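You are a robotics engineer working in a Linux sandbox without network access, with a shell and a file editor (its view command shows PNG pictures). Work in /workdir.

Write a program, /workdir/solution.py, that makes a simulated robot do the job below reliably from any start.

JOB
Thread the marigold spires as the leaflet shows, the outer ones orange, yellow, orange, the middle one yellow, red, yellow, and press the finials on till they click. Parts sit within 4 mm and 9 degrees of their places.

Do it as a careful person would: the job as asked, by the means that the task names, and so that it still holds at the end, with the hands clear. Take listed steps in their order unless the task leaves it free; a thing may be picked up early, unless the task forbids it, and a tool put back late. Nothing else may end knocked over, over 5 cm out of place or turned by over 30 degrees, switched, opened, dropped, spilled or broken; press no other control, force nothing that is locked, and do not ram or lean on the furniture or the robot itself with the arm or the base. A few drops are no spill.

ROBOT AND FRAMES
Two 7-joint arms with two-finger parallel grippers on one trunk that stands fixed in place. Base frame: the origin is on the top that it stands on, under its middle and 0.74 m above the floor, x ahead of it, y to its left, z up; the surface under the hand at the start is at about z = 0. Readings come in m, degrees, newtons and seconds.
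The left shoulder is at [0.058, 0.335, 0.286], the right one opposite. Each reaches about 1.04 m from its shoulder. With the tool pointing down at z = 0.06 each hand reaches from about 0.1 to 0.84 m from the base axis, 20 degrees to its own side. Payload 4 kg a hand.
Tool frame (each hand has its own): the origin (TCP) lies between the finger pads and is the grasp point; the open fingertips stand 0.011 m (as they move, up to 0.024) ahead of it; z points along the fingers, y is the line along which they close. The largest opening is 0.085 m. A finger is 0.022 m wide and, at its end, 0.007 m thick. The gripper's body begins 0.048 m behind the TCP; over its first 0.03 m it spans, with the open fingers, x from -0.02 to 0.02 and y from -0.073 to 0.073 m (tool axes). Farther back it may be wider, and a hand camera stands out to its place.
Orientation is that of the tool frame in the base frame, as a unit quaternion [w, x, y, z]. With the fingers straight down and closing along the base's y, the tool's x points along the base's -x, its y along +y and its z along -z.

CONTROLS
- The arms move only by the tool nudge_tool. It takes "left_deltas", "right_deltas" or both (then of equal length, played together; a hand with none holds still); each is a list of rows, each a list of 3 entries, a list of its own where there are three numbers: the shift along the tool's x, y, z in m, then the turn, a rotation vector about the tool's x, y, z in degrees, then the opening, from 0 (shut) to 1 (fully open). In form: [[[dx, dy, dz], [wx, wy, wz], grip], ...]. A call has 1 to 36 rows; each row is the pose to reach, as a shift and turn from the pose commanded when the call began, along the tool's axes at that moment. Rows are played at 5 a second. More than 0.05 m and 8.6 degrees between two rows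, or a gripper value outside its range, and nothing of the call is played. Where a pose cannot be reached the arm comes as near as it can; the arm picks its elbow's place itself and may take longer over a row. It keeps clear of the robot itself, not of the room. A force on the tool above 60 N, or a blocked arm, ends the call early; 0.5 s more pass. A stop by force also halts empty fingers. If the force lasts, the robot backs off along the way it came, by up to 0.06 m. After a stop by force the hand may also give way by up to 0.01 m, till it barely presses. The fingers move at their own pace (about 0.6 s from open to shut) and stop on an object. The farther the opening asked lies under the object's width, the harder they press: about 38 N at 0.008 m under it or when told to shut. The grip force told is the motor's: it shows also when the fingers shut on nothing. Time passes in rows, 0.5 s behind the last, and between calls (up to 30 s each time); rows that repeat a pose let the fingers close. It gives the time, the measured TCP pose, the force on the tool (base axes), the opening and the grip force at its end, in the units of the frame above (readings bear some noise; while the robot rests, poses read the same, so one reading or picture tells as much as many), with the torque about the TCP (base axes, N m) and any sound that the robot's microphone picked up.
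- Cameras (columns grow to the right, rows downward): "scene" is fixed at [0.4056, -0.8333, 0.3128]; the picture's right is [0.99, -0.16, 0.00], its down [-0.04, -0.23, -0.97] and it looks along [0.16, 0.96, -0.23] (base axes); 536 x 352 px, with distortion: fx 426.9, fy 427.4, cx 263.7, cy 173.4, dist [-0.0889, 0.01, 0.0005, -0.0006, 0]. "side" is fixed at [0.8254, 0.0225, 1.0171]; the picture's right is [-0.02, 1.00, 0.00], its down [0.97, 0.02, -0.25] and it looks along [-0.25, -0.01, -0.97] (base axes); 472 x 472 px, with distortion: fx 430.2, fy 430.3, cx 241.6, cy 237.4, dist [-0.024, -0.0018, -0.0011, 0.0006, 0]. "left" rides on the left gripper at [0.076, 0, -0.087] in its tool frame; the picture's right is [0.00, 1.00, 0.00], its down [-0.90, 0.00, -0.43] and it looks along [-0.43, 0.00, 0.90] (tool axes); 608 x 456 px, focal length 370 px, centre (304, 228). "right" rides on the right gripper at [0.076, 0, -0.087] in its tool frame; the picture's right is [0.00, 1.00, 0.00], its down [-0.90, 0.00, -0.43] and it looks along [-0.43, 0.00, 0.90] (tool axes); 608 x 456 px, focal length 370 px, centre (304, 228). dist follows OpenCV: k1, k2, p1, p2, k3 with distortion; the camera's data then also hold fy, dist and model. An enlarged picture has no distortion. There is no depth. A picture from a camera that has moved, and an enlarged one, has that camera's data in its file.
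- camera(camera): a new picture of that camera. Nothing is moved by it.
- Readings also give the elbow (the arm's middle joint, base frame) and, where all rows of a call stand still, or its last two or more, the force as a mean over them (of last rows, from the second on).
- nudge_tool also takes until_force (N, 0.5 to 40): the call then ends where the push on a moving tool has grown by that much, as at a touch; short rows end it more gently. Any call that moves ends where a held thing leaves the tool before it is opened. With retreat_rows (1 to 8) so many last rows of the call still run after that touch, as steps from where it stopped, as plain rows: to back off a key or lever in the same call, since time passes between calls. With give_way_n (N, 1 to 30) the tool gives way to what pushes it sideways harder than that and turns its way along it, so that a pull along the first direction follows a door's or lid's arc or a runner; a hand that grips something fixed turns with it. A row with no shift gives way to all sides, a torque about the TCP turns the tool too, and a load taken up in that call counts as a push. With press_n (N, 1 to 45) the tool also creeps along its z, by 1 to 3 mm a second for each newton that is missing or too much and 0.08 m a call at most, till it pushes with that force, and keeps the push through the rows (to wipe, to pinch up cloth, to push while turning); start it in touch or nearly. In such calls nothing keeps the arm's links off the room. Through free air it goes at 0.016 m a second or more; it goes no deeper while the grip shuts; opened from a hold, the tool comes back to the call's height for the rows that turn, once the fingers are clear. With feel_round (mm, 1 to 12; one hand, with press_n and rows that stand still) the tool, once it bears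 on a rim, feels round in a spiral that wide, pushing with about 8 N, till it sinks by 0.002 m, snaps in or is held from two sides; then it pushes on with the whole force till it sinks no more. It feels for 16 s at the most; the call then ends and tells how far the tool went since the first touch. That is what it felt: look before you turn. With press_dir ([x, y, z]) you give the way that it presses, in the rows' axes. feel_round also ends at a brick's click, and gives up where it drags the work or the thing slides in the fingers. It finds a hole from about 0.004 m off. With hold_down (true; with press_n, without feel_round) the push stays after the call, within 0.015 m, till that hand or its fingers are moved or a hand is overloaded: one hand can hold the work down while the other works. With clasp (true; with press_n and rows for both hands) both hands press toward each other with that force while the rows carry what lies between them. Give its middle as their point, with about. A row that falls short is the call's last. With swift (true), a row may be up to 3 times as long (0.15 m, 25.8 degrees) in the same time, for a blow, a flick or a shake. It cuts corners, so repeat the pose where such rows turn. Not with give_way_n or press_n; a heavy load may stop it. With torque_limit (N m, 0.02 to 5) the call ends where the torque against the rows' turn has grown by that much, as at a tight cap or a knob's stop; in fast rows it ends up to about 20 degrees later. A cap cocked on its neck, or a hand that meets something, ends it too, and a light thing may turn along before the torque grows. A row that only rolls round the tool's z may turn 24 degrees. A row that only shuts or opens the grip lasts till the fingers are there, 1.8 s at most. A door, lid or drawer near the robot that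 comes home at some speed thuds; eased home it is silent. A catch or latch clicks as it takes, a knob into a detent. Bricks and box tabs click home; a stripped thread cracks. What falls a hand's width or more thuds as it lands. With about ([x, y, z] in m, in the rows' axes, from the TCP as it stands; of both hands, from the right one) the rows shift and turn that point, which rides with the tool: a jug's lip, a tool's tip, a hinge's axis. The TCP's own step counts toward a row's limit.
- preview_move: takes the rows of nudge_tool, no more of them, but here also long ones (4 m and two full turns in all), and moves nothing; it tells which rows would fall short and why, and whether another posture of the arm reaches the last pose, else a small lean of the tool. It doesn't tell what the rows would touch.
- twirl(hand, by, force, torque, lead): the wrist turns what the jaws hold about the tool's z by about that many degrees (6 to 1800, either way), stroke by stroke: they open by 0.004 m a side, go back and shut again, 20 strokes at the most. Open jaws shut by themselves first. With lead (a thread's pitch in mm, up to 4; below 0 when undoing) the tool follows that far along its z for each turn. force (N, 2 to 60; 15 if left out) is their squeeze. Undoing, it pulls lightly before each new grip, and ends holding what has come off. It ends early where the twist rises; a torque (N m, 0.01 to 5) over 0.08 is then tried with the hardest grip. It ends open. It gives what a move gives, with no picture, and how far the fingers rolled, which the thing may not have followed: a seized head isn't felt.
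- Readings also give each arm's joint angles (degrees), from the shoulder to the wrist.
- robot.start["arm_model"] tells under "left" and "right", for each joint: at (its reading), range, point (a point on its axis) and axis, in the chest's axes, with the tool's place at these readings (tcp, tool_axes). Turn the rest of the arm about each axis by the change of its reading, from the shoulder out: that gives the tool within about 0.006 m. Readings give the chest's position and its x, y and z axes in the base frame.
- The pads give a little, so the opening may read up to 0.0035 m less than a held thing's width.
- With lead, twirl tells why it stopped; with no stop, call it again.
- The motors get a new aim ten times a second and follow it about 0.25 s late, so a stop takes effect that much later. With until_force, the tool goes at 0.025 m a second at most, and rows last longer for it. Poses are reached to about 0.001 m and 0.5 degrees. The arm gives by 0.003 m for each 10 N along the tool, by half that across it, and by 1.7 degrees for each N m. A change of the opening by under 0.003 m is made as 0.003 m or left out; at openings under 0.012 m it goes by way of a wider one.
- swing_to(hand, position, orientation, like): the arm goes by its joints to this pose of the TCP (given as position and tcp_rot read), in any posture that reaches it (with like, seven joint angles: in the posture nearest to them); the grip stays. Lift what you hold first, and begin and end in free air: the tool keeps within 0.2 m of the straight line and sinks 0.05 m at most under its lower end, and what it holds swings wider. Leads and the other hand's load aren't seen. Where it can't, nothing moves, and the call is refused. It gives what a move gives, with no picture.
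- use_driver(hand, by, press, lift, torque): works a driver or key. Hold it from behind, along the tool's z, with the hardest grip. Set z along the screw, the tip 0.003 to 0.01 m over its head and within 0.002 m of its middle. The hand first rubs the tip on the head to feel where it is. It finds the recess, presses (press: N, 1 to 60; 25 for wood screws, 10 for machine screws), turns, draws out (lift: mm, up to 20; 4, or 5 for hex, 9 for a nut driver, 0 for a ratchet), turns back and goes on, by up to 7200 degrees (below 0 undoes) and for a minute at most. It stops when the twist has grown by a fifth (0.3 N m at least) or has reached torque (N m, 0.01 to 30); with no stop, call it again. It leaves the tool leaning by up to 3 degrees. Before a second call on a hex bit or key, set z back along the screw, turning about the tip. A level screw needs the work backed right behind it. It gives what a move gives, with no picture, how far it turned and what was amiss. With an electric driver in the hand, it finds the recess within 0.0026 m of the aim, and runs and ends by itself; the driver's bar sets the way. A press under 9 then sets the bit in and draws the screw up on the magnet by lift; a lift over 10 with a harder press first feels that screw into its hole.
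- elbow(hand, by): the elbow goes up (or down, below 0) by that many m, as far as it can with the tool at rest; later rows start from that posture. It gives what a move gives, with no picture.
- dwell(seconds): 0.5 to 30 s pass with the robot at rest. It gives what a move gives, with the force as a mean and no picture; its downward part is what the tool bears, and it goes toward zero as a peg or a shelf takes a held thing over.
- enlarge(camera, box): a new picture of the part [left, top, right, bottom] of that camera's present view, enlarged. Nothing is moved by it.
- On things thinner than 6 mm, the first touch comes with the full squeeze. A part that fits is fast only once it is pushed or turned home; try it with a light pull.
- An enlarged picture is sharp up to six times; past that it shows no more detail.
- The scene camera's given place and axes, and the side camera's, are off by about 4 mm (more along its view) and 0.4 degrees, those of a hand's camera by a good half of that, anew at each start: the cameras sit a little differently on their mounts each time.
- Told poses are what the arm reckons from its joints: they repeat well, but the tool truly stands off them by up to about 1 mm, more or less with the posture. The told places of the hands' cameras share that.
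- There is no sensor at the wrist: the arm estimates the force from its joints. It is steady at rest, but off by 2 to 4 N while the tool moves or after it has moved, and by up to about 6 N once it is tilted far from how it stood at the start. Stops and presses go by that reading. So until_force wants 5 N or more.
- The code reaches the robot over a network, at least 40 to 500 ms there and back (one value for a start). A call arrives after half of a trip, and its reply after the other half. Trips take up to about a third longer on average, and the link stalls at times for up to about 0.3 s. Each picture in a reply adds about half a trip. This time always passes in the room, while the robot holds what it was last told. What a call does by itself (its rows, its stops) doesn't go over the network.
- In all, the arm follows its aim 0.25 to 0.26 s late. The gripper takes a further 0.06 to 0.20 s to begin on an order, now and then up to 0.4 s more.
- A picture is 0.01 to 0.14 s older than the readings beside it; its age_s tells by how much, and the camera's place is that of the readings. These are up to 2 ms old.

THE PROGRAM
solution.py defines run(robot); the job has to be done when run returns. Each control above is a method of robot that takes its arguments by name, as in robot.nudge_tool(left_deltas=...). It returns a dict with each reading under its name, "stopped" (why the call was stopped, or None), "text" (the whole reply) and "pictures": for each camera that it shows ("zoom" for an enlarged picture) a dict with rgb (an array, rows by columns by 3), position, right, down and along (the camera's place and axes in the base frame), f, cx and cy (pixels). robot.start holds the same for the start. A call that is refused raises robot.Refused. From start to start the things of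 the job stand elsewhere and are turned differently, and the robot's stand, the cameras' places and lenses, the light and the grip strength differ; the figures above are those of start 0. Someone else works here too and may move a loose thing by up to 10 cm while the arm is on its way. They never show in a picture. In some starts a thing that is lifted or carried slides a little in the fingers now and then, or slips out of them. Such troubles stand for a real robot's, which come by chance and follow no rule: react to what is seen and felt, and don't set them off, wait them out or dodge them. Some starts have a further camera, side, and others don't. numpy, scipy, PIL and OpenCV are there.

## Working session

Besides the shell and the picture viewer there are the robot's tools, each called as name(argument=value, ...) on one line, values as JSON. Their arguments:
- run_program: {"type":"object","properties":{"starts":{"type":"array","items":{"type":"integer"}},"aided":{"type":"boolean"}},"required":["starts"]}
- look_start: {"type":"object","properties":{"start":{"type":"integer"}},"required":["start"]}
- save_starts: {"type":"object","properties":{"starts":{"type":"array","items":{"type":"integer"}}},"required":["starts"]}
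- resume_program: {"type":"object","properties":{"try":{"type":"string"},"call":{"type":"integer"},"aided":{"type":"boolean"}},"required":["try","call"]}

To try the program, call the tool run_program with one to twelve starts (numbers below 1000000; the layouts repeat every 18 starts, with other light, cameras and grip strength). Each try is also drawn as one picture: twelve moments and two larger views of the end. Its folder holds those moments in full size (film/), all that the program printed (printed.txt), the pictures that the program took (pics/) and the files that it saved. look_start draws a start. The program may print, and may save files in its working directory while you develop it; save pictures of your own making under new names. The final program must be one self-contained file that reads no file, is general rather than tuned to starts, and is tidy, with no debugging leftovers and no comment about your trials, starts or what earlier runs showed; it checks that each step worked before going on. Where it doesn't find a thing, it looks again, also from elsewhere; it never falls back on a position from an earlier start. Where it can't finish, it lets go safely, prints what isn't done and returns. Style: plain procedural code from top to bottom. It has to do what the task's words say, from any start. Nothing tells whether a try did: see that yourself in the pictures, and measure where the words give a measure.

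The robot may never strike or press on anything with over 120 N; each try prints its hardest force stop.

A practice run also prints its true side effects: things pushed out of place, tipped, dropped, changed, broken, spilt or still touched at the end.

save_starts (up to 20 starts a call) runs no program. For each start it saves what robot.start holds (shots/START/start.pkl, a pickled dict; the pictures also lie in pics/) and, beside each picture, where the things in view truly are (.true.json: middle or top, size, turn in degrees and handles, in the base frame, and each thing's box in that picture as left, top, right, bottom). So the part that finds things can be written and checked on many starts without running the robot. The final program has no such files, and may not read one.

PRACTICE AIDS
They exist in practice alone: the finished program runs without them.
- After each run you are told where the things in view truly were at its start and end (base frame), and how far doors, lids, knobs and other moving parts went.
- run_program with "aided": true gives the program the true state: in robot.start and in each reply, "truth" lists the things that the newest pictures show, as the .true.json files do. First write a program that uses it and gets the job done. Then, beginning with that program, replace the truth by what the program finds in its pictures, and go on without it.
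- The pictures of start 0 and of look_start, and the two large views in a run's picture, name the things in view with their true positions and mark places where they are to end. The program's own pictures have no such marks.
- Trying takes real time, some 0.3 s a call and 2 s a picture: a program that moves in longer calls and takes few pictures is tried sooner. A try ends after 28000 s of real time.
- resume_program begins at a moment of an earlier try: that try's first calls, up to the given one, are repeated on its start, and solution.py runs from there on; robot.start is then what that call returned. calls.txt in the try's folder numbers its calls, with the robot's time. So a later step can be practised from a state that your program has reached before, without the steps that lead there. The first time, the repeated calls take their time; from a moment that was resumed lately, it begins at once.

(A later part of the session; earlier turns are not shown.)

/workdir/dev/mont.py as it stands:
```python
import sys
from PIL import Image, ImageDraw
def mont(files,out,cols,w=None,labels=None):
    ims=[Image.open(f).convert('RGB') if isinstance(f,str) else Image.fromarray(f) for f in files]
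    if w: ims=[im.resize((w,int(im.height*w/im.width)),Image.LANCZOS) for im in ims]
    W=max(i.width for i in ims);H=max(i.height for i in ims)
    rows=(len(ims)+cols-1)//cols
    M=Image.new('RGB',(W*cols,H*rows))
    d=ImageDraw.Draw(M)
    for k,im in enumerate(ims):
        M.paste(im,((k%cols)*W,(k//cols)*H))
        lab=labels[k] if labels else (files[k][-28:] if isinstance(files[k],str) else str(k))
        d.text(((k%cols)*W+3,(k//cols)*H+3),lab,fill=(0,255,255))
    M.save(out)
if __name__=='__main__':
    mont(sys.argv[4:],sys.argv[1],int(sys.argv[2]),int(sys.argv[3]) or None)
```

View /workdir/dev/m1.png

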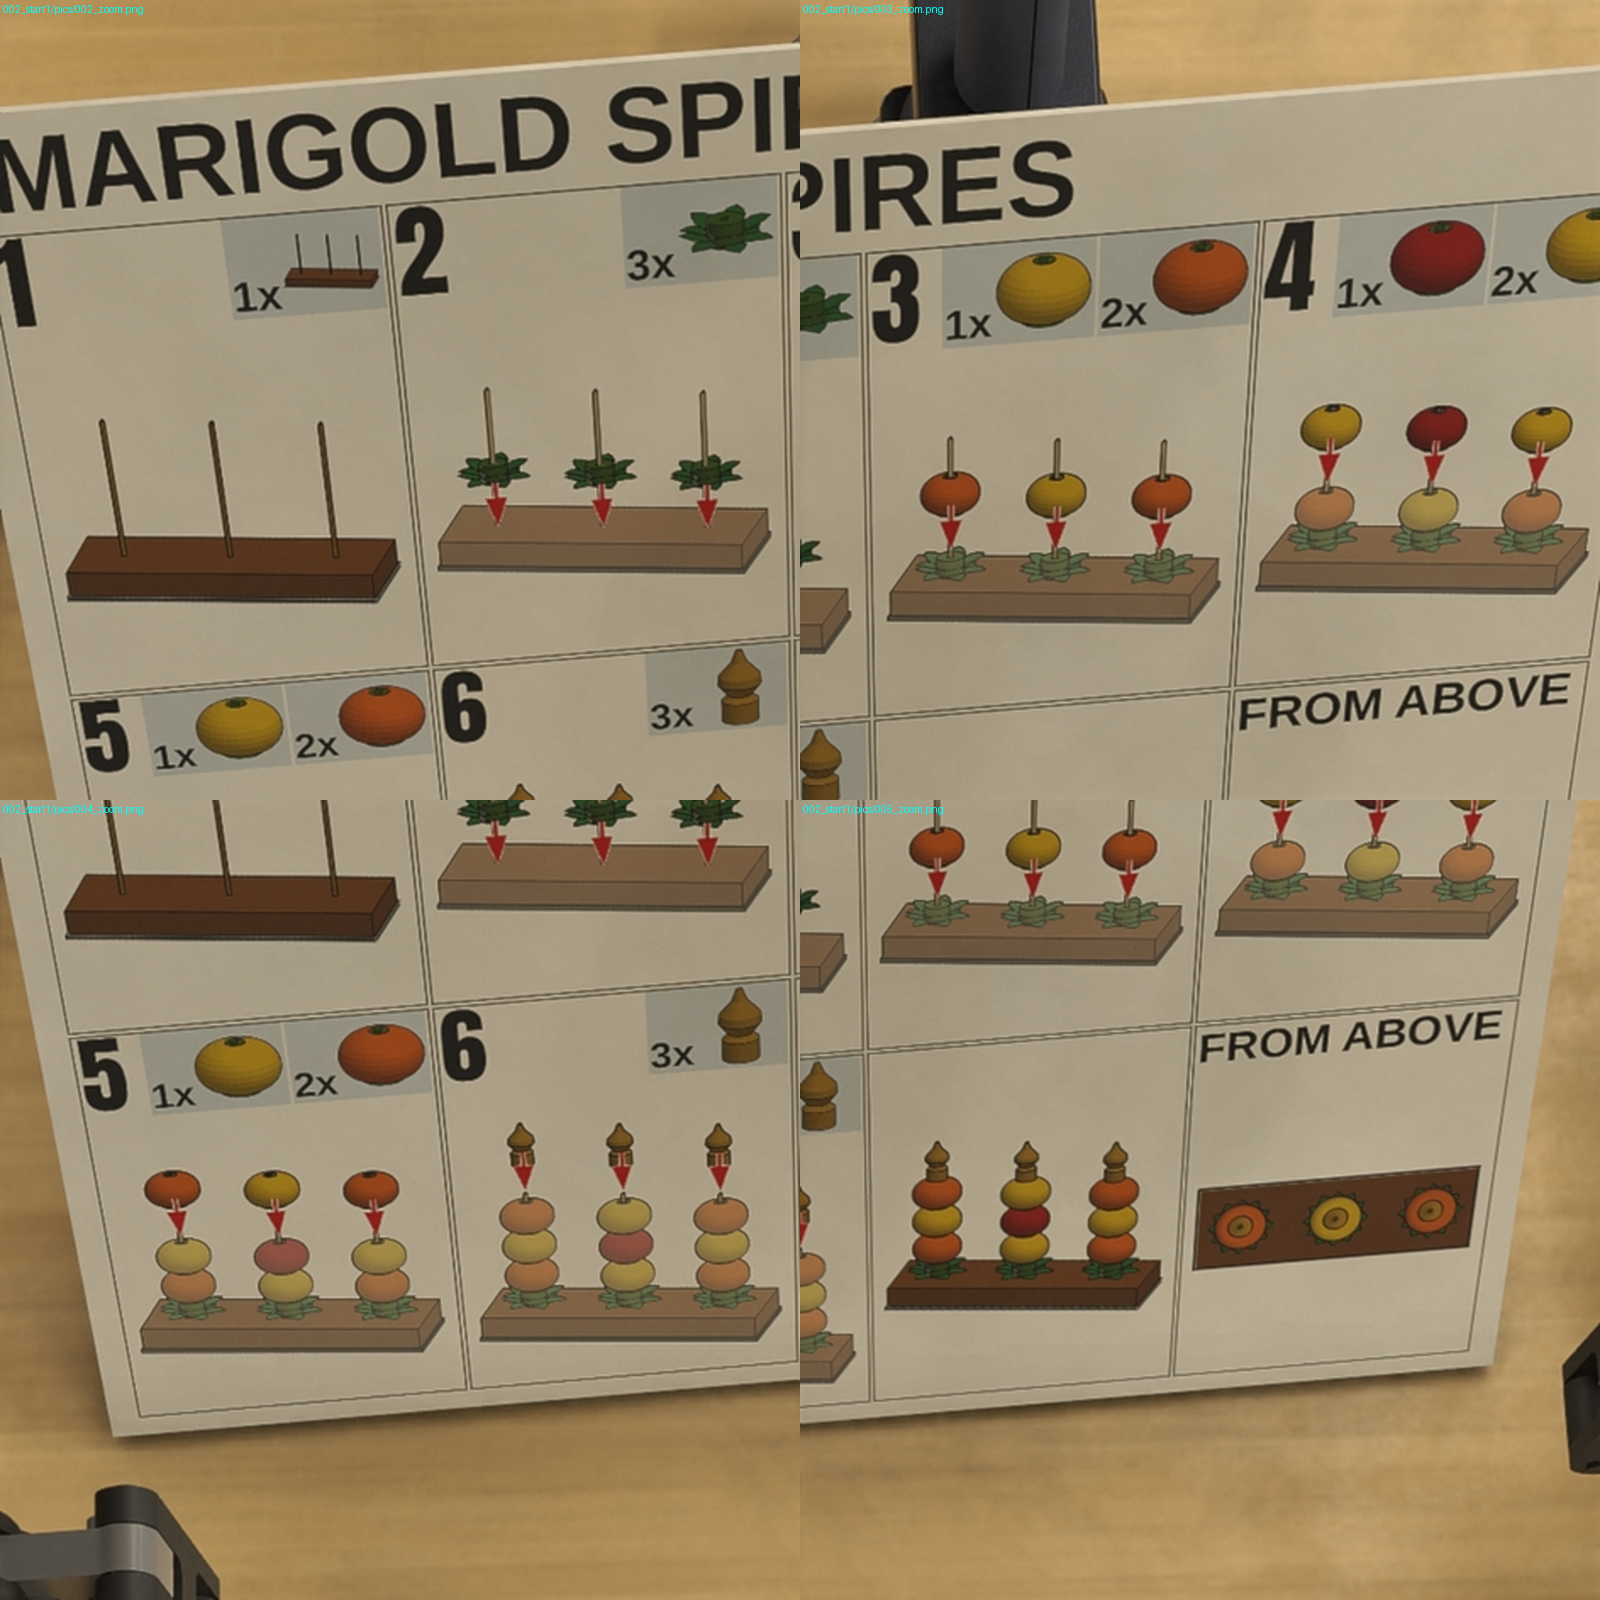

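View /workdir/dev/m2.png

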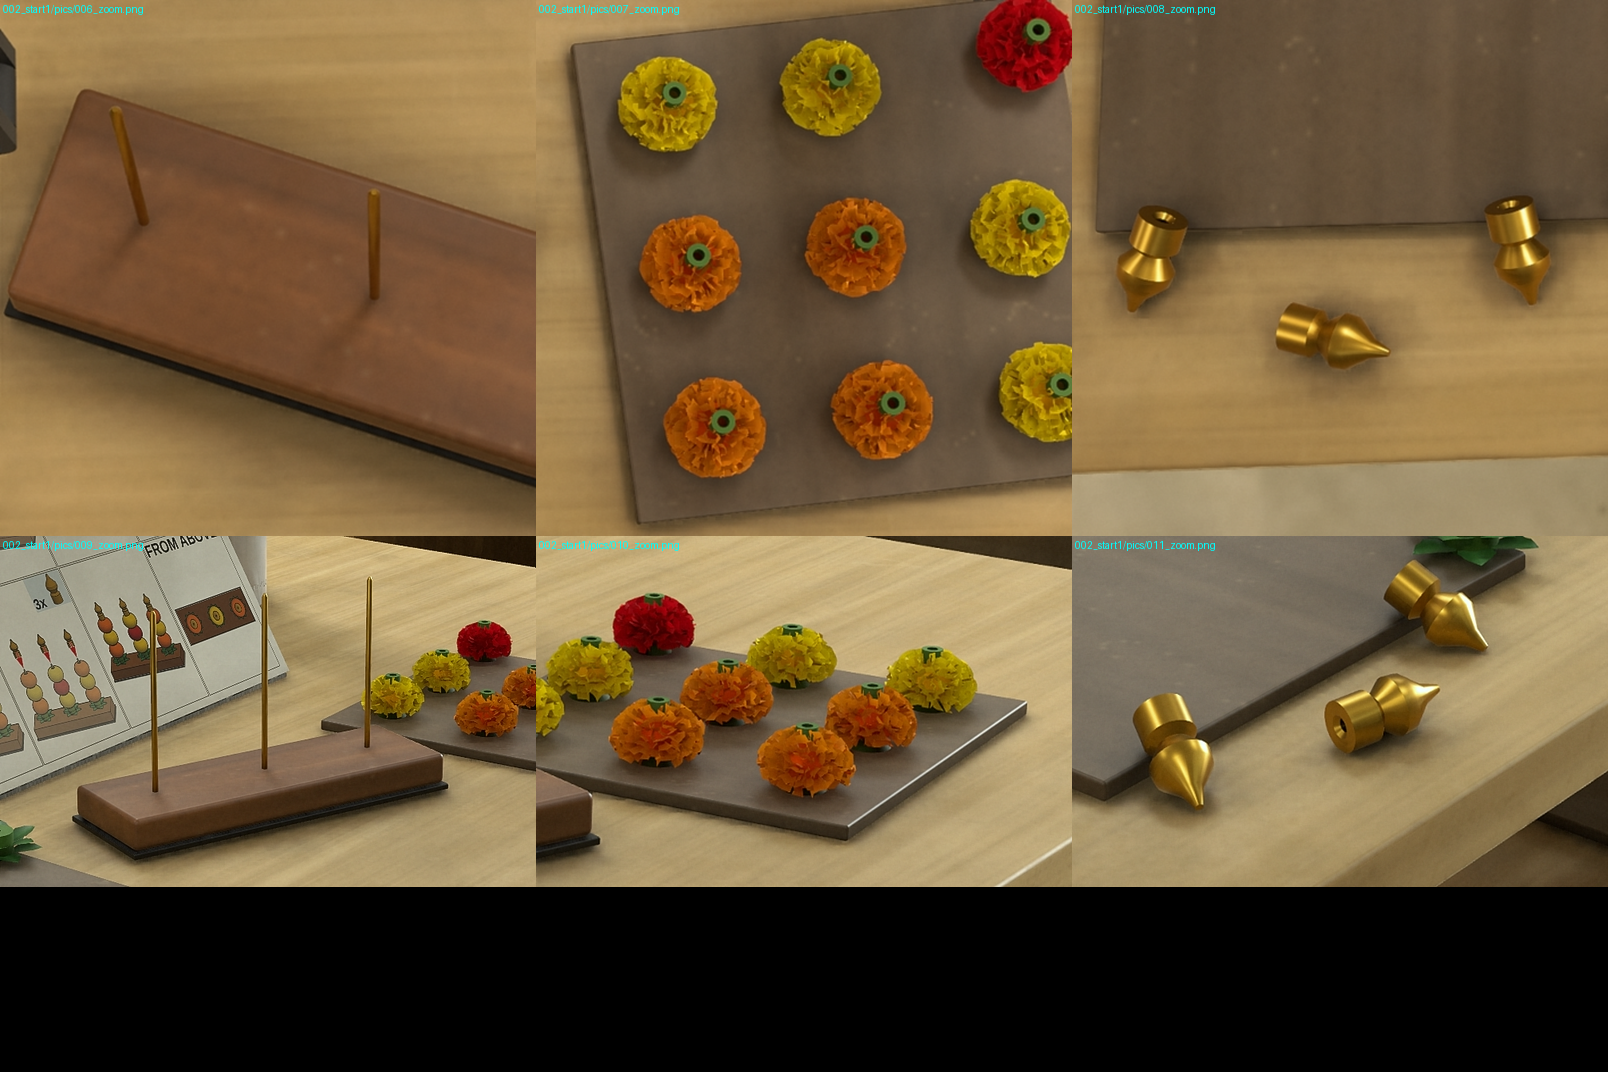

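View /workdir/runs/002_start1/film.png

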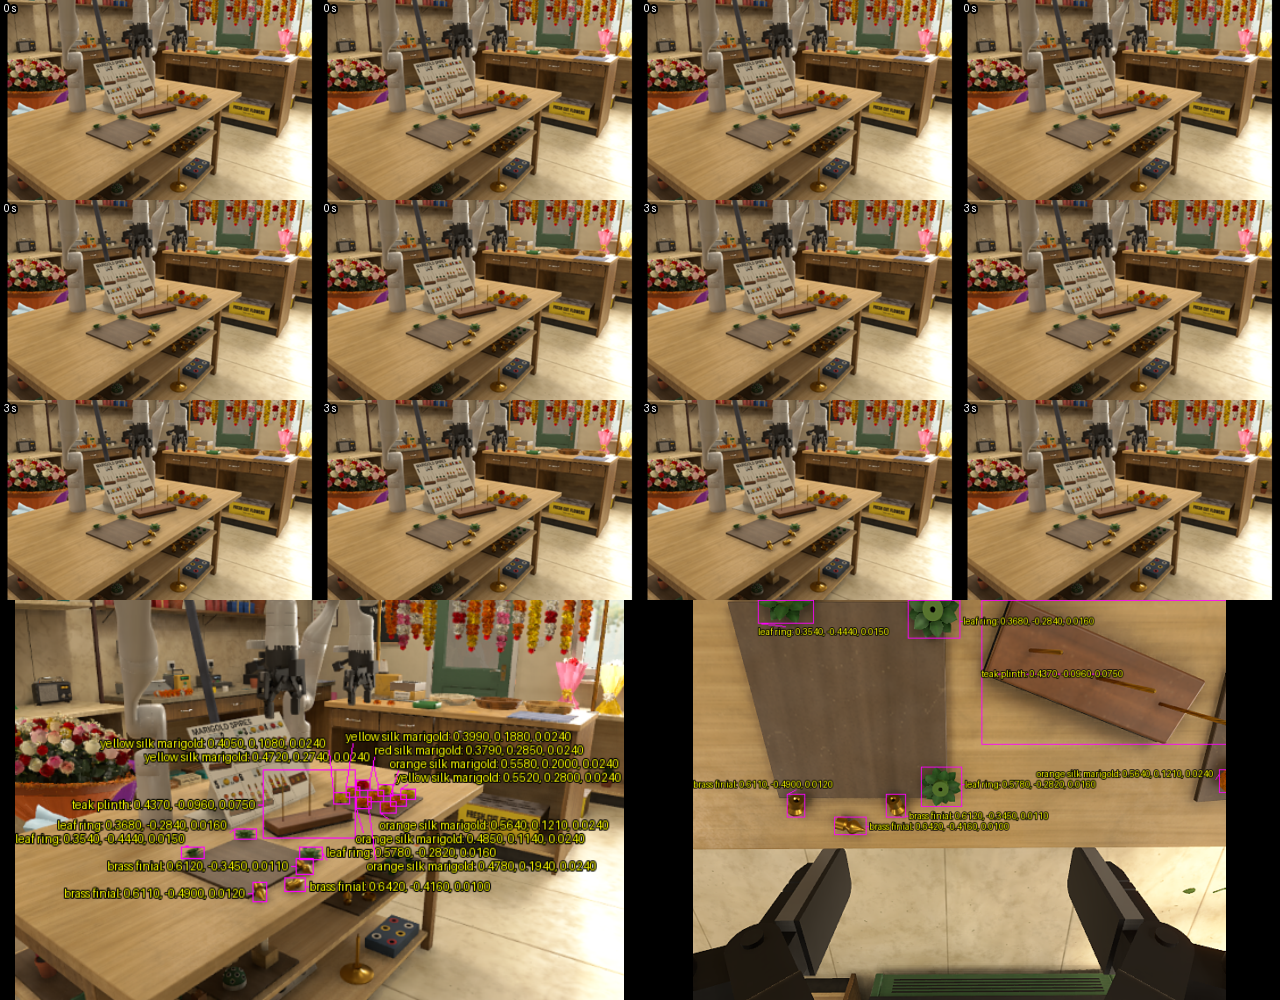

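```bash
cd /workdir; cat > dev/probelib.py <<'E'
import numpy as np, time, pickle
from scipy.spatial.transform import Rotation as Rot
S={}
def note(r):
    if 'left_position' in r: S['r']=r
    return r
def pose(h):
    r=S['r'];q=r[h+'_tcp_rot']
    return np.array(r[h+'_position']),Rot.from_quat([q[1],q[2],q[3],q[0]]).as_matrix()
def down(yaw=0,tilt=0):
    return Rot.from_euler('z',yaw,degrees=True).as_matrix()@Rot.from_euler('y',-tilt,degrees=True).as_matrix()@np.diag([-1.,1,-1])
def rows(h,way,step=0.04,ang=8):
    p0,R0=pose(h);p,R=p0,R0;out=[]
    for q,Q,g in way:
        q=np.array(q,float)
        w=Rot.from_matrix(R.T@Q).as_rotvec()
        n=max(1,int(np.ceil(max(np.linalg.norm(q-p)/step,np.degrees(np.linalg.norm(w))/ang))))
        for i in range(1,n+1):
            pp=p+(q-p)*i/n;RR=R@Rot.from_rotvec(w*i/n).as_matrix()
            out.append([(R0.T@(pp-p0)).tolist(),Rot.from_matrix(R0.T@RR).as_rotvec(degrees=True).tolist(),g])
        p,R=q,Q
    return out
def go(robot,h,way,step=0.04,**k):
    t=time.time()
    r=note(robot.nudge_tool(**{h+'_deltas':rows(h,way,step)},**k))
    print('go',h,np.round(way[-1][0],4),'->',r[h+'_position'],r[h+'_tcp_rot'],'F',r[h+'_ft_force'],'open',r[h+'_opening'],r[h+'_finger_force'],r['stopped'],list(r['pictures']),'t',r['time'],'%.1f'%(time.time()-t), [l for l in r['text'].split('\n') if not l.startswith(('left_','right_','chest','time'))])
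    return r
def proj(c,P):
    d=np.array(P)-c['position'];z=d@c['along']
    return np.array([c['cx']+c['f']*(d@c['right'])/z,c['cy']+c['f']*(d@c['down'])/z])
def zoom(robot,h,P,k=6):
    p,R=pose(h)
    c=dict(position=p+R@[0.076,0,-0.087],right=R@[0,1,0],down=R@[-.9026,0,-.4305],along=R@[-.4305,0,.9026],f=369.8,cx=304,cy=228)
    u,v=proj(c,P);w=304/k;hh=228/k
    u=np.clip(u,w,608-w);v=np.clip(v,hh,456-hh)
    t=time.time()
    r=robot.enlarge(camera=h,box=[int(u-w),int(v-hh),int(u+w),int(v+hh)])
    print('zoom',h,np.round(P,3),'%.1f'%(time.time()-t),list(r.keys()) if 'zk' not in S else '');S['zk']=1
    return r
E
cat dev/probelib.py > solution.py; cat >> solution.py <<'E'
def run(robot):
    note(robot.start)
    print([m for m in dir(robot) if not m.startswith('_')])
    D=down()
    r=go(robot,'right',[([0.44,-0.156,0.08],D,1)])
    print(r['text']); print(r.keys())
    zoom(robot,'right',[0.452,-0.156,0.018],3)
    r=go(robot,'right',[([0.478,-0.229,0.08],D,1)])
    zoom(robot,'right',[0.478,-0.229,0.018],2.5)
    r=go(robot,'right',[([0.478,-0.229,0.22],D,1),([0.487,0.048,0.21],D,1)])
    zoom(robot,'right',[0.487,0.048,0.15])
    zoom(robot,'right',[0.487,0.048,0.03])
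    T=down(0,45)
    r=go(robot,'right',[([0.47,0.048,0.19],T,1)])
    zoom(robot,'right',[0.487,0.048,0.15])
    r=go(robot,'right',[([0.43,-0.17,0.28],D,1)])
    r=go(robot,'left',[([0.626,0.224,0.09],D,1)])
    zoom(robot,'left',[0.626,0.224,0.03],2.5)
    r=go(robot,'left',[([0.626,0.224,0.034],D,1)])
    for g in (.6,.55,.52,.5,.48):
        r=go(robot,'left',[([0.626,0.224,0.034],D,g)]*3)
    r=go(robot,'left',[([0.626,0.224,0.22],D,.48)])
    zoom(robot,'left',[0.626,0.224,0.22],2)
    zoom(robot,'left',[0.626,0.224,0.226],6)
E
```

```text
(no output)
```

run_program(starts=[0])

```text
start 0: the program ran to its end; ended at 26 s after 21 calls; force stops 0; side effects: spire bloom6 is still touched; picture: runs/003_start0/film.png
truly, at the start (base frame, m): teak plinth middle [0.487, 0.048, 0.075], turned 97.0 degrees; leaf ring middle [0.309, -0.185, 0.016], turned 81.0 degrees; leaf ring middle [0.478, -0.229, 0.016], turned -139.0 degrees; leaf ring middle [0.271, -0.092, 0.014], turned -61.0 degrees; orange silk marigold middle [0.725, 0.098, 0.024], turned 128.0 degrees; yellow silk marigold middle [0.851, 0.197, 0.024], turned 168.0 degrees; orange silk marigold middle [0.788, 0.147, 0.024], turned -152.0 degrees; yellow silk marigold middle [0.801, 0.26, 0.024], turned -112.0 degrees; red silk marigold middle [0.752, 0.323, 0.024], turned -72.0 degrees; yellow silk marigold middle [0.626, 0.224, 0.024], turned -32.0 degrees; orange silk marigold middle [0.676, 0.161, 0.024], turned 8.0 degrees; yellow silk marigold middle [0.689, 0.273, 0.024], turned 48.0 degrees; orange silk marigold middle [0.738, 0.21, 0.024], turned 88.0 degrees; brass finial middle [0.314, -0.289, 0.018], turned -161.0 degrees; brass finial middle [0.409, -0.254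, 0.018], turned 133.0 degrees; brass finial middle [0.452, -0.156, 0.018], turned -109.0 degrees
truly, at the end (base frame, m): teak plinth middle [0.487, 0.048, 0.075], turned 97.0 degrees; leaf ring middle [0.309, -0.185, 0.016], turned 81.0 degrees; leaf ring middle [0.478, -0.229, 0.016], turned -139.0 degrees; leaf ring middle [0.271, -0.092, 0.014], turned -61.0 degrees; orange silk marigold middle [0.725, 0.098, 0.024], turned 128.0 degrees; yellow silk marigold middle [0.851, 0.197, 0.024], turned 168.0 degrees; orange silk marigold middle [0.788, 0.147, 0.024], turned -152.0 degrees; yellow silk marigold middle [0.801, 0.26, 0.024], turned -112.0 degrees; red silk marigold middle [0.752, 0.323, 0.024], turned -72.0 degrees; yellow silk marigold middle [0.625, 0.224, 0.209], turned -28.0 degrees; orange silk marigold middle [0.676, 0.161, 0.024], turned 8.0 degrees; yellow silk marigold middle [0.689, 0.273, 0.024], turned 48.0 degrees; orange silk marigold middle [0.738, 0.21, 0.024], turned 88.0 degrees; brass finial middle [0.314, -0.289, 0.018], turned -161.0 degrees; brass finial middle [0.409, -0.254, 0.018], turned 133.0 degrees; brass finial middle [0.452, -0.156, 0.018], turned -109.0 degrees
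 [ 0.478 -0.229  0.018] 0.4 
go right [0.487 0.048 0.21 ] -> [0.4853, 0.0479, 0.2095] [0.003, -0.003, 1.0, -0.003] F [0.0, -1.3, -0.2] open 0.0852 0.1 None [] t 7.0 2.4 ["right joints allow a turn about the tool's z of: [340.0, -70.0]"]
zoom right [0.487 0.048 0.15 ] 0.7 
zoom right [0.487 0.048 0.03 ] 0.4 
go right [0.47  0.048 0.19 ] -> [0.4705, 0.049, 0.1896] [0.382, 0.002, 0.924, -0.002] F [2.0, 1.3, 0.0] open 0.0852 0.0 None [] t 9.9 1.7 ["right joints allow a turn about the tool's z of: [320.0, -110.0]"]
zoom right [0.487 0.048 0.15 ] 0.5 
go right [ 0.43 -0.17  0.28] -> [0.4304, -0.1712, 0.2799] [0.002, -0.004, 1.0, 0.005] F [1.6, -0.5, 0.3] open 0.0852 0.1 None [] t 12.2 1.4 ["right joints allow a turn about the tool's z of: [340.0, -80.0]"]
go left [0.626 0.224 0.09 ] -> [0.6255, 0.2244, 0.0906] [0.001, 0.0, 1.0, 0.0] F [0.2, 1.0, -3.4] open 0.0852 0.1 None [] t 14.9 1.8 ["left joints allow a turn about the tool's z of: [40.0, -360.0]"]
zoom left [0.626 0.224 0.03 ] 0.5 
go left [0.626 0.224 0.034] -> [0.6265, 0.2241, 0.034] [-0.001, -0.001, 1.0, 0.0] F [0.1, -0.4, -3.2] open 0.0852 0.1 None [] t 16.2 0.8 ["left joints allow a turn about the tool's z of: [40.0, -360.0]"]
go left [0.626 0.224 0.034] -> [0.6265, 0.224, 0.0338] [-0.001, -0.001, 1.0, 0.0] F [0.3, -0.5, -2.9] open 0.0512 0.1 None [] t 17.4 0.8 ["left joints allow a turn about the tool's z of: [40.0, -360.0]"]
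go left [0.626 0.224 0.034] -> [0.6254, 0.2244, 0.0337] [-0.001, -0.001, 1.0, 0.0] F [-0.1, -0.1, -2.1] open 0.0473 0.1 None [] t 19.3 1.4 ["left joints allow a turn about the tool's z of: [40.0, -360.0]"]
go left [0.626 0.224 0.034] -> [0.6257, 0.2239, 0.0342] [0.004, 0.003, 1.0, 0.0] F [1.0, -0.2, -2.6] open 0.0444 0.2 None [] t 20.5 1.1 ["left joints allow a turn about the tool's z of: [40.0, -360.0]"]
go left [0.626 0.224 0.034] -> [0.6264, 0.2238, 0.0335] [-0.001, -0.002, 1.0, 0.001] F [1.0, -0.9, -2.2] open 0.0444 0.1 None [] t 21.7 1.1 ["left joints allow a turn about the tool's z of: [40.0, -360.0]"]
go left [0.626 0.224 0.034] -> [0.6264, 0.2239, 0.0349] [-0.001, 0.003, 1.0, 0.001] F [0.5, -1.6, -3.0] open 0.0435 6.1 None [] t 22.9 1.0 ["left joints allow a turn about the tool's z of: [40.0, -360.0]"]
go left [0.626 0.224 0.22 ] -> [0.6252, 0.2243, 0.2187] [0.001, -0.002, 1.0, 0.0] F [-1.3, -1.6, -1.1] open 0.0428 4.3 None [] t 25.2 2.3 ["left joints allow a turn about the tool's z of: [30.0, -360.0]"]
zoom left [0.626 0.224 0.22 ] 0.5 
zoom left [0.626 0.224 0.226] 0.5
```

```bash
cd /workdir; head -c 3000 runs/003_start0/printed.txt; ls runs/003_start0/pics;  python3 dev/mont.py dev/m1.png 3 0 $(ls runs/003_start0/pics/*zoom*.png)
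```

```text
['Refused', 'start']
go right [ 0.44  -0.156  0.08 ] -> [0.4401, -0.1555, 0.0796] [-0.001, 0.001, 1.0, 0.0] F [-0.1, 0.9, 0.4] open 0.0852 0.2 None [] t 1.9 1.2 ["right joints allow a turn about the tool's z of: [360.0, -80.0]"]
time: 1.9
left_position: [0.4851, 0.246, 0.2869]
left_tcp_rot: [0.001, 0.0, 1.0, 0.0]
left_ft_force: [-0.2, -0.2, -0.1]
left_ft_torque: [0.0, -0.02, 0.02]
left_opening: 0.0852
left_finger_force: 0.0
left_joint angles: [-21.9, 25.6, -49.7, 87.1, 19.8, 76.5, 150.3]
left_elbow: [0.2221, 0.4029, 0.667]
right_position: [0.4401, -0.1555, 0.0796]
right_tcp_rot: [-0.001, 0.001, 1.0, 0.0]
right_ft_force: [-0.1, 0.9, 0.4]
right_ft_torque: [-0.13, 0.09, 0.0]
right_opening: 0.0852
right_finger_force: 0.2
right_joint angles: [1.1, 38.2, -34.4, 108.9, 31.0, 42.6, 126.6]
right_elbow: [0.3169, -0.3309, 0.6188]
right joints allow a turn about the tool's z of: [360.0, -80.0]
chest position: [-0.0001, -0.0, 0.2859]
chest axes: [[1.0, 0.0, 0.0], [0.0, 1.0, 0.0], [0.0, 0.0, 1.0]]
dict_keys(['stopped', 'text', 'time', 'left_position', 'left_tcp_rot', 'left_ft_force', 'left_ft_torque', 'left_opening', 'left_finger_force', 'left_joint angles', 'left_elbow', 'right_position', 'right_tcp_rot', 'right_ft_force', 'right_ft_torque', 'right_opening', 'right_finger_force', 'right_joint angles', 'right_elbow', "right joints allow a turn about the tool's z of", 'chest position', 'chest axes', 'pictures'])
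zoom right [ 0.452 -0.156  0.018] 0.5 ['stopped', 'text', '2.99 times; it has an f, cx and cy of its own', 'pictures']
go right [ 0.478 -0.229  0.08 ] -> [0.4781, -0.2293, 0.0802] [-0.001, 0.001, 1.0, 0.002] F [-1.1, 1.1, 0.0] open 0.0852 0.1 None [] t 3.3 0.9 ["right joints allow a turn about the tool's z of: [360.0, -70.0]"]
zoom right [ 0.478 -0.229  0.018] 0.4 
go right [0.487 0.048 0.21 ] -> [0.4853, 0.0479, 0.2095] [0.003, -0.003, 1.0, -0.003] F [0.0, -1.3, -0.2] open 0.0852 0.1 None [] t 7.0 2.4 ["right joints allow a turn about the tool's z of: [340.0, -70.0]"]
zoom right [0.487 0.048 0.15 ] 0.7 
zoom right [0.487 0.048 0.03 ] 0.4 
go right [0.47  0.048 0.19 ] -> [0.4705, 0.049, 0.1896] [0.382, 0.002, 0.924, -0.002] F [2.0, 1.3, 0.0] open 0.0852 0.0 None [] t 9.9 1.7 ["right joints allow a turn about the tool's z of: [320.0, -110.0]"]
zoom right [0.487 0.048 0.15 ] 0.5 
go right [ 0.43 -0.17  0.28] -> [0.4304, -0.1712, 0.2799] [0.002, -0.004, 1.0, 0.005] F [1.6, -0.5, 0.3] open 0.0852 0.1 None [] t 12.2 1.4 ["right joints allow a turn about the tool's z of: [340.0, -80.0]"]
go left [0.626 0.224 0.09 ] -> [0.6255, 0.2244, 0.0906] [0.001, 0.0, 1.0, 0.0] F [0.2, 1.0, -3.4] open 0.0852 0.1 None [] t 14.9 1.8 ["left joints allow a turn about the tool's z of: [40.0, -360.0]"]
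zoom left [0.626 0.224 0.03 ] 0.5 
go left [0.626 0.224 0.034] -> [0.6265, 0.2241, 0.034] [-0.001, -0.001, 1.0, 0.0] F [0.1, -0.4, -3.2] open 0.0852 0.1 None [] t 16.2 0.8 ["left joints allow a turn about the tool's z of: [40.0, -360.0]"]
go left [0.626 0.224 0.034] -> [0.6265, 0000_left.json
000_left.png
000_right.json
000_right.png
000_scene.json
000_scene.png
000_side.json
000_side.png
002_zoom.json
002_zoom.png
004_zoom.json
004_zoom.png
007_zoom.json
007_zoom.png
008_zoom.json
008_zoom.png
010_zoom.json
010_zoom.png
014_zoom.json
014_zoom.png
024_zoom.json
024_zoom.png
025_zoom.json
025_zoom.png
```

View /workdir/dev/m1.png

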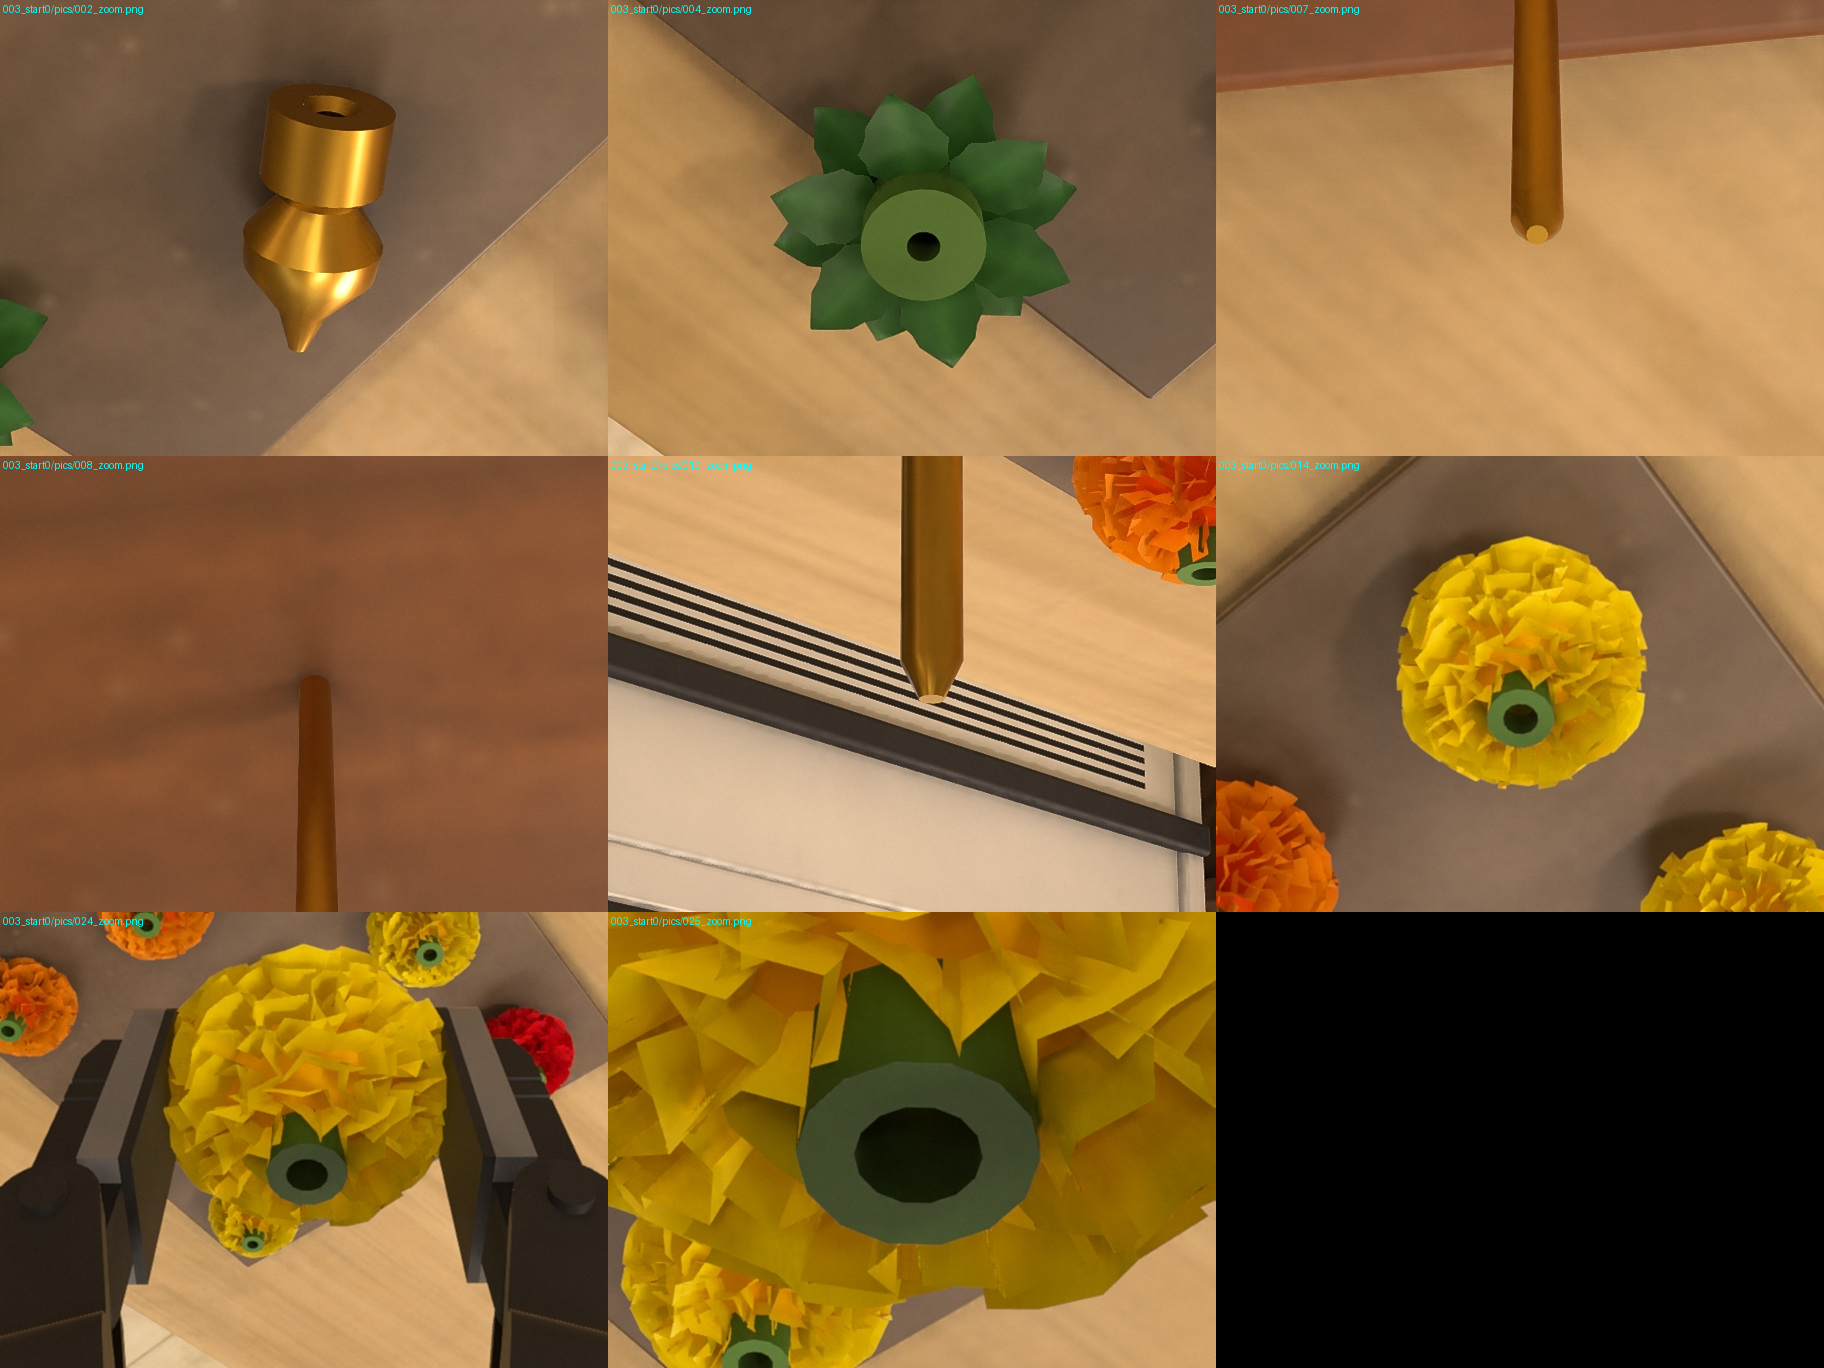

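```bash
cd /workdir; cat > dev/probelib.py <<'E'
import numpy as np, time, pickle
from scipy.spatial.transform import Rotation as Rot
S={};C={}
def note(r):
    if 'left_position' in r: S['r']=r
    for h in ('left','right'):
        if h not in C: C[h]=pose(h)
    return r
def pose(h):
    r=S['r'];q=r[h+'_tcp_rot']
    return np.array(r[h+'_position']),Rot.from_quat([q[1],q[2],q[3],q[0]]).as_matrix()
def down(yaw=0,tilt=0):
    return Rot.from_euler('z',yaw,degrees=True).as_matrix()@Rot.from_euler('y',-tilt,degrees=True).as_matrix()@np.diag([-1.,1,-1])
def rows(h,way,step=0.04,ang=8):
    p0,R0=C[h];p,R=p0,R0;out=[]
    for q,Q,g in way:
        q=np.array(q,float)
        w=Rot.from_matrix(R.T@Q).as_rotvec()
        n=max(1,int(np.ceil(max(np.linalg.norm(q-p)/step,np.degrees(np.linalg.norm(w))/ang))))
        for i in range(1,n+1):
            pp=p+(q-p)*i/n;RR=R@Rot.from_rotvec(w*i/n).as_matrix()
            out.append([(R0.T@(pp-p0)).tolist(),Rot.from_matrix(R0.T@RR).as_rotvec(degrees=True).tolist(),g])
        p,R=q,Q
    return out
def go(robot,h,way,step=0.04,**k):
    t=time.time()
    r=note(robot.nudge_tool(**{h+'_deltas':rows(h,way,step)},**k))
    C[h]=(np.array(way[-1][0],float),way[-1][1])
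    p,R=pose(h)
    print('go',h[0],np.round(way[-1][0],4),'err',np.round((p-C[h][0])*1e3,1),np.round(Rot.from_matrix(R@C[h][1].T).as_rotvec(degrees=True),1),'F',r[h+'_ft_force'],'op',r[h+'_opening'],r[h+'_finger_force'],r['stopped'] or '', [l for l in r['text'].split('\n') if not l.startswith(('left','right','chest','time'))] or '')
    if r['stopped'] or 'press_n' in k: C[h]=pose(h)
    return r
def proj(c,P):
    d=np.array(P)-c['position'];z=d@c['along']
    return np.array([c['cx']+c['f']*(d@c['right'])/z,c['cy']+c['f']*(d@c['down'])/z])
def zoom(robot,h,P,k=6):
    p,R=pose(h)
    c=dict(position=p+R@[0.076,0,-0.087],right=R@[0,1,0],down=R@[-.9026,0,-.4305],along=R@[-.4305,0,.9026],f=369.8,cx=304,cy=228)
    u,v=proj(c,P);w=304/k;hh=228/k
    u=np.clip(u,w,608-w);v=np.clip(v,hh,456-hh)
    return robot.enlarge(camera=h,box=[int(u-w),int(v-hh),int(u+w),int(v+hh)])
E
cat dev/probelib.py > solution.py; cat >> solution.py <<'E'
def run(robot):
    note(robot.start)
    D=down()
    for way in ([([0.44,-0.156,0.08],D,1)],[([0.95,-0.156,0.08],D,1)],[([0.44,-0.156,0.2],down(-100),1)],[([0.44,-0.156,0.2],down(100),1)],[([0.44,0.2,0.28],D,1)]):
        t=time.time();r=robot.preview_move(right_deltas=rows('right',way));print({k:v for k,v in r.items()},time.time()-t)
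    # look at the right hand with the left camera
    go(robot,'left',[([0.43,0.12,0.40],down(-90,60),1)])
    robot.camera(camera='left')
    go(robot,'right',[([0.43,-0.17,0.285],D,.5)]*2)
    go(robot,'right',[([0.43,-0.17,0.285],down(90),.5)])
    robot.camera(camera='left')
    go(robot,'right',[([0.43,-0.17,0.285],down(90),.25)]*3)
    robot.camera(camera='left')
    go(robot,'right',[([0.43,-0.17,0.285],D,.25)])
    go(robot,'left',[([0.48,0.25,0.35],D,1)])
    P=np.array([0.38,-0.2,0.06])
    for g in (1,.75,.55,.35,.25,0):
        go(robot,'right',[(P,D,g)]*4)
        go(robot,'right',[(P-[0,0,.05],D,g)],step=0.003,until_force=6)
    go(robot,'right',[(P,D,.4)]*2)
    for d in ([.0005,0,0],[.001,0,0],[.002,0,0],[.001,0,0],[0,0,0],[0,.001,0],[0,.002,0],[0,0,0],[0,0,-.01],[0,0,-.02]):
        go(robot,'right',[(P+d,D,.4)])
    L=np.array([0.478,-0.229,0.07])
    go(robot,'right',[(P,D,.4),(L,D,.4)])
    go(robot,'right',[(L-[0,0,.05],D,.4)],step=0.003,until_force=6)
    robot.camera(camera='right')
    p=pose('right')[0];p[:2]=L[:2]
    go(robot,'right',[(p+[0,0,.003],D,.4)])
    go(robot,'right',[(p+[0,0,.003],D,.2)]*3)
    go(robot,'right',[(L+[0,0,.1],D,.2)])
    zoom(robot,'right',L+[0,0,.08],2)
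    robot.camera(camera='right')
    go(robot,'right',[(p+[0,0,.004],D,.2)])
    go(robot,'right',[(p+[0,0,.004],D,.4)]*2+[(L,D,.4),(L,D,.8)])
    go(robot,'right',[(L-[0,0,.05],D,.8)],step=0.003,until_force=6)
    p=pose('right')[0];p[:2]=L[:2]
    go(robot,'right',[(p+[0,0,.008],D,.8)])
    for g in (.65,.6,.55,.5):
        go(robot,'right',[(p+[0,0,.008],D,g)]*3)
    go(robot,'right',[(L+[0,0,.1],D,.5)])
    zoom(robot,'right',L+[0,0,.08],2)
E
```

```text
(no output)
```

run_program(starts=[0])

```text
start 0: the program ran to its end; ended at 78 s after 55 calls; force stops 0; side effects: spire leaves2 is still touched; picture: runs/004_start0/film.png
truly, at the start (base frame, m): teak plinth middle [0.487, 0.048, 0.075], turned 97.0 degrees; leaf ring middle [0.309, -0.185, 0.016], turned 81.0 degrees; leaf ring middle [0.478, -0.229, 0.016], turned -139.0 degrees; leaf ring middle [0.271, -0.092, 0.014], turned -61.0 degrees; orange silk marigold middle [0.725, 0.098, 0.024], turned 128.0 degrees; yellow silk marigold middle [0.851, 0.197, 0.024], turned 168.0 degrees; orange silk marigold middle [0.788, 0.147, 0.024], turned -152.0 degrees; yellow silk marigold middle [0.801, 0.26, 0.024], turned -112.0 degrees; red silk marigold middle [0.752, 0.323, 0.024], turned -72.0 degrees; yellow silk marigold middle [0.626, 0.224, 0.024], turned -32.0 degrees; orange silk marigold middle [0.676, 0.161, 0.024], turned 8.0 degrees; yellow silk marigold middle [0.689, 0.273, 0.024], turned 48.0 degrees; orange silk marigold middle [0.738, 0.21, 0.024], turned 88.0 degrees; brass finial middle [0.314, -0.289, 0.018], turned -161.0 degrees; brass finial middle [0.409, -0.254, 0.018], turned 133.0 degrees; brass finial middle [0.452, -0.156, 0.018], turned -109.0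 degrees
truly, at the end (base frame, m): teak plinth middle [0.487, 0.048, 0.075], turned 97.0 degrees; leaf ring middle [0.309, -0.185, 0.016], turned 81.0 degrees; leaf ring middle [0.477, -0.228, 0.153], turned -138.0 degrees; leaf ring middle [0.271, -0.092, 0.014], turned -61.0 degrees; orange silk marigold middle [0.725, 0.098, 0.024], turned 128.0 degrees; yellow silk marigold middle [0.851, 0.197, 0.024], turned 168.0 degrees; orange silk marigold middle [0.788, 0.147, 0.024], turned -152.0 degrees; yellow silk marigold middle [0.801, 0.26, 0.024], turned -112.0 degrees; red silk marigold middle [0.752, 0.323, 0.024], turned -72.0 degrees; yellow silk marigold middle [0.626, 0.224, 0.024], turned -32.0 degrees; orange silk marigold middle [0.676, 0.161, 0.024], turned 8.0 degrees; yellow silk marigold middle [0.689, 0.273, 0.024], turned 48.0 degrees; orange silk marigold middle [0.738, 0.21, 0.024], turned 88.0 degrees; brass finial middle [0.314, -0.289, 0.018], turned -161.0 degrees; brass finial middle [0.409, -0.254, 0.018], turned 133.0 degrees; brass finial middle [0.452, -0.156, 0.018], turned -109.0 degrees
 [0.7, -0.5, 0.1] op 0.034 0.1  
go r [ 0.38  -0.198  0.06 ] err [ 0.4  0.3 -0.3] [0.  0.1 0. ] F [0.5, -0.5, -0.1] op 0.034 0.0  
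go r [ 0.38 -0.2   0.06] err [ 0.2  0.2 -0.2] [0.  0.1 0. ] F [0.4, 0.1, -0.3] op 0.034 0.0  
go r [ 0.38 -0.2   0.05] err [-0.3  0.4  0. ] [0.  0.1 0. ] F [0.7, 0.0, 1.4] op 0.034 0.1  
go r [ 0.38 -0.2   0.04] err [-0.2  0.3  0. ] [-0.1  0.1  0. ] F [0.7, -0.4, 1.9] op 0.034 0.0  
go r [ 0.478 -0.229  0.07 ] err [0.6 0.  0. ] [0.  0.2 0. ] F [0.4, 0.1, 0.8] op 0.034 0.0  
go r [ 0.478 -0.229  0.02 ] err [ 0.4  0.3 23.8] [0.  0.1 0. ] F [-0.7, 0.2, 2.2] op 0.034 0.1 stopped in row 11 (right hand): the force on the tool changed by as much as was asked; the commanded pose now lies on the row's line, as far along as the tool got ["stopped in row 11 (right hand): the force on the tool changed by as much as was asked; the commanded pose now lies on the row's line, as far along as the tool got"]
go r [ 0.478  -0.229   0.0468] err [0.2 0.1 0.5] [-0.1 -0.5  0. ] F [0.2, -0.1, -0.1] op 0.034 0.0  
go r [ 0.478  -0.229   0.0468] err [0.2 0.3 1. ] [-0.1 -0.5  0. ] F [0.4, -0.5, 3.3] op 0.0168 0.1  
go r [ 0.478 -0.229  0.17 ] err [-0.9  0.4  0.2] [-0.1 -0.5  0. ] F [0.2, -0.8, -1.0] op 0.0168 0.0  
go r [ 0.478  -0.229   0.0478] err [-0.4  0.3  0.2] [-0.2 -0.3  0. ] F [0.8, -0.2, 1.6] op 0.0168 0.0  
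go r [ 0.478 -0.229  0.07 ] err [-0.8  0.2  0.1] [ 0.  -0.3  0. ] F [0.3, -0.4, -0.6] op 0.068 0.0  
go r [ 0.478 -0.229  0.02 ] err [ 0.1 -0.3  4.4] [ 0.1 -0.3  0.1] F [-0.4, -0.4, 2.8] op 0.068 0.5 stopped in row 17 (right hand): the force on the tool changed by as much as was asked; the commanded pose now lies on the row's line, as far along as the tool got ["stopped in row 17 (right hand): the force on the tool changed by as much as was asked; the commanded pose now lies on the row's line, as far along as the tool got"]
go r [ 0.478  -0.229   0.0324] err [-0.2  0.4  0. ] [-0.2  0.   0. ] F [-0.5, 0.4, -0.9] op 0.068 0.1  
go r [ 0.478  -0.229   0.0324] err [-0.2  0.3  0. ] [-0.2  0.   0. ] F [-0.5, 0.6, -1.0] op 0.0547 0.0  
go r [ 0.478  -0.229   0.0324] err [-0.2  0.2  0.2] [-0.2  0.   0. ] F [-0.6, 0.3, -0.8] op 0.0547 17.4  
go r [ 0.478  -0.229   0.0324] err [-0.2  0.2  0.2] [-0.2  0.   0. ] F [-0.6, 0.4, -0.8] op 0.0547 29.4  
go r [ 0.478  -0.229   0.0324] err [-0.2  0.2  0.2] [-0.2  0.   0. ] F [-0.7, 0.6, -1.0] op 0.0547 37.7  
go r [ 0.478 -0.229  0.17 ] err [-0.5  0.3  0.5] [-0.2  0.   0. ] F [0.4, -0.1, 0.4] op 0.0547 37.5
```

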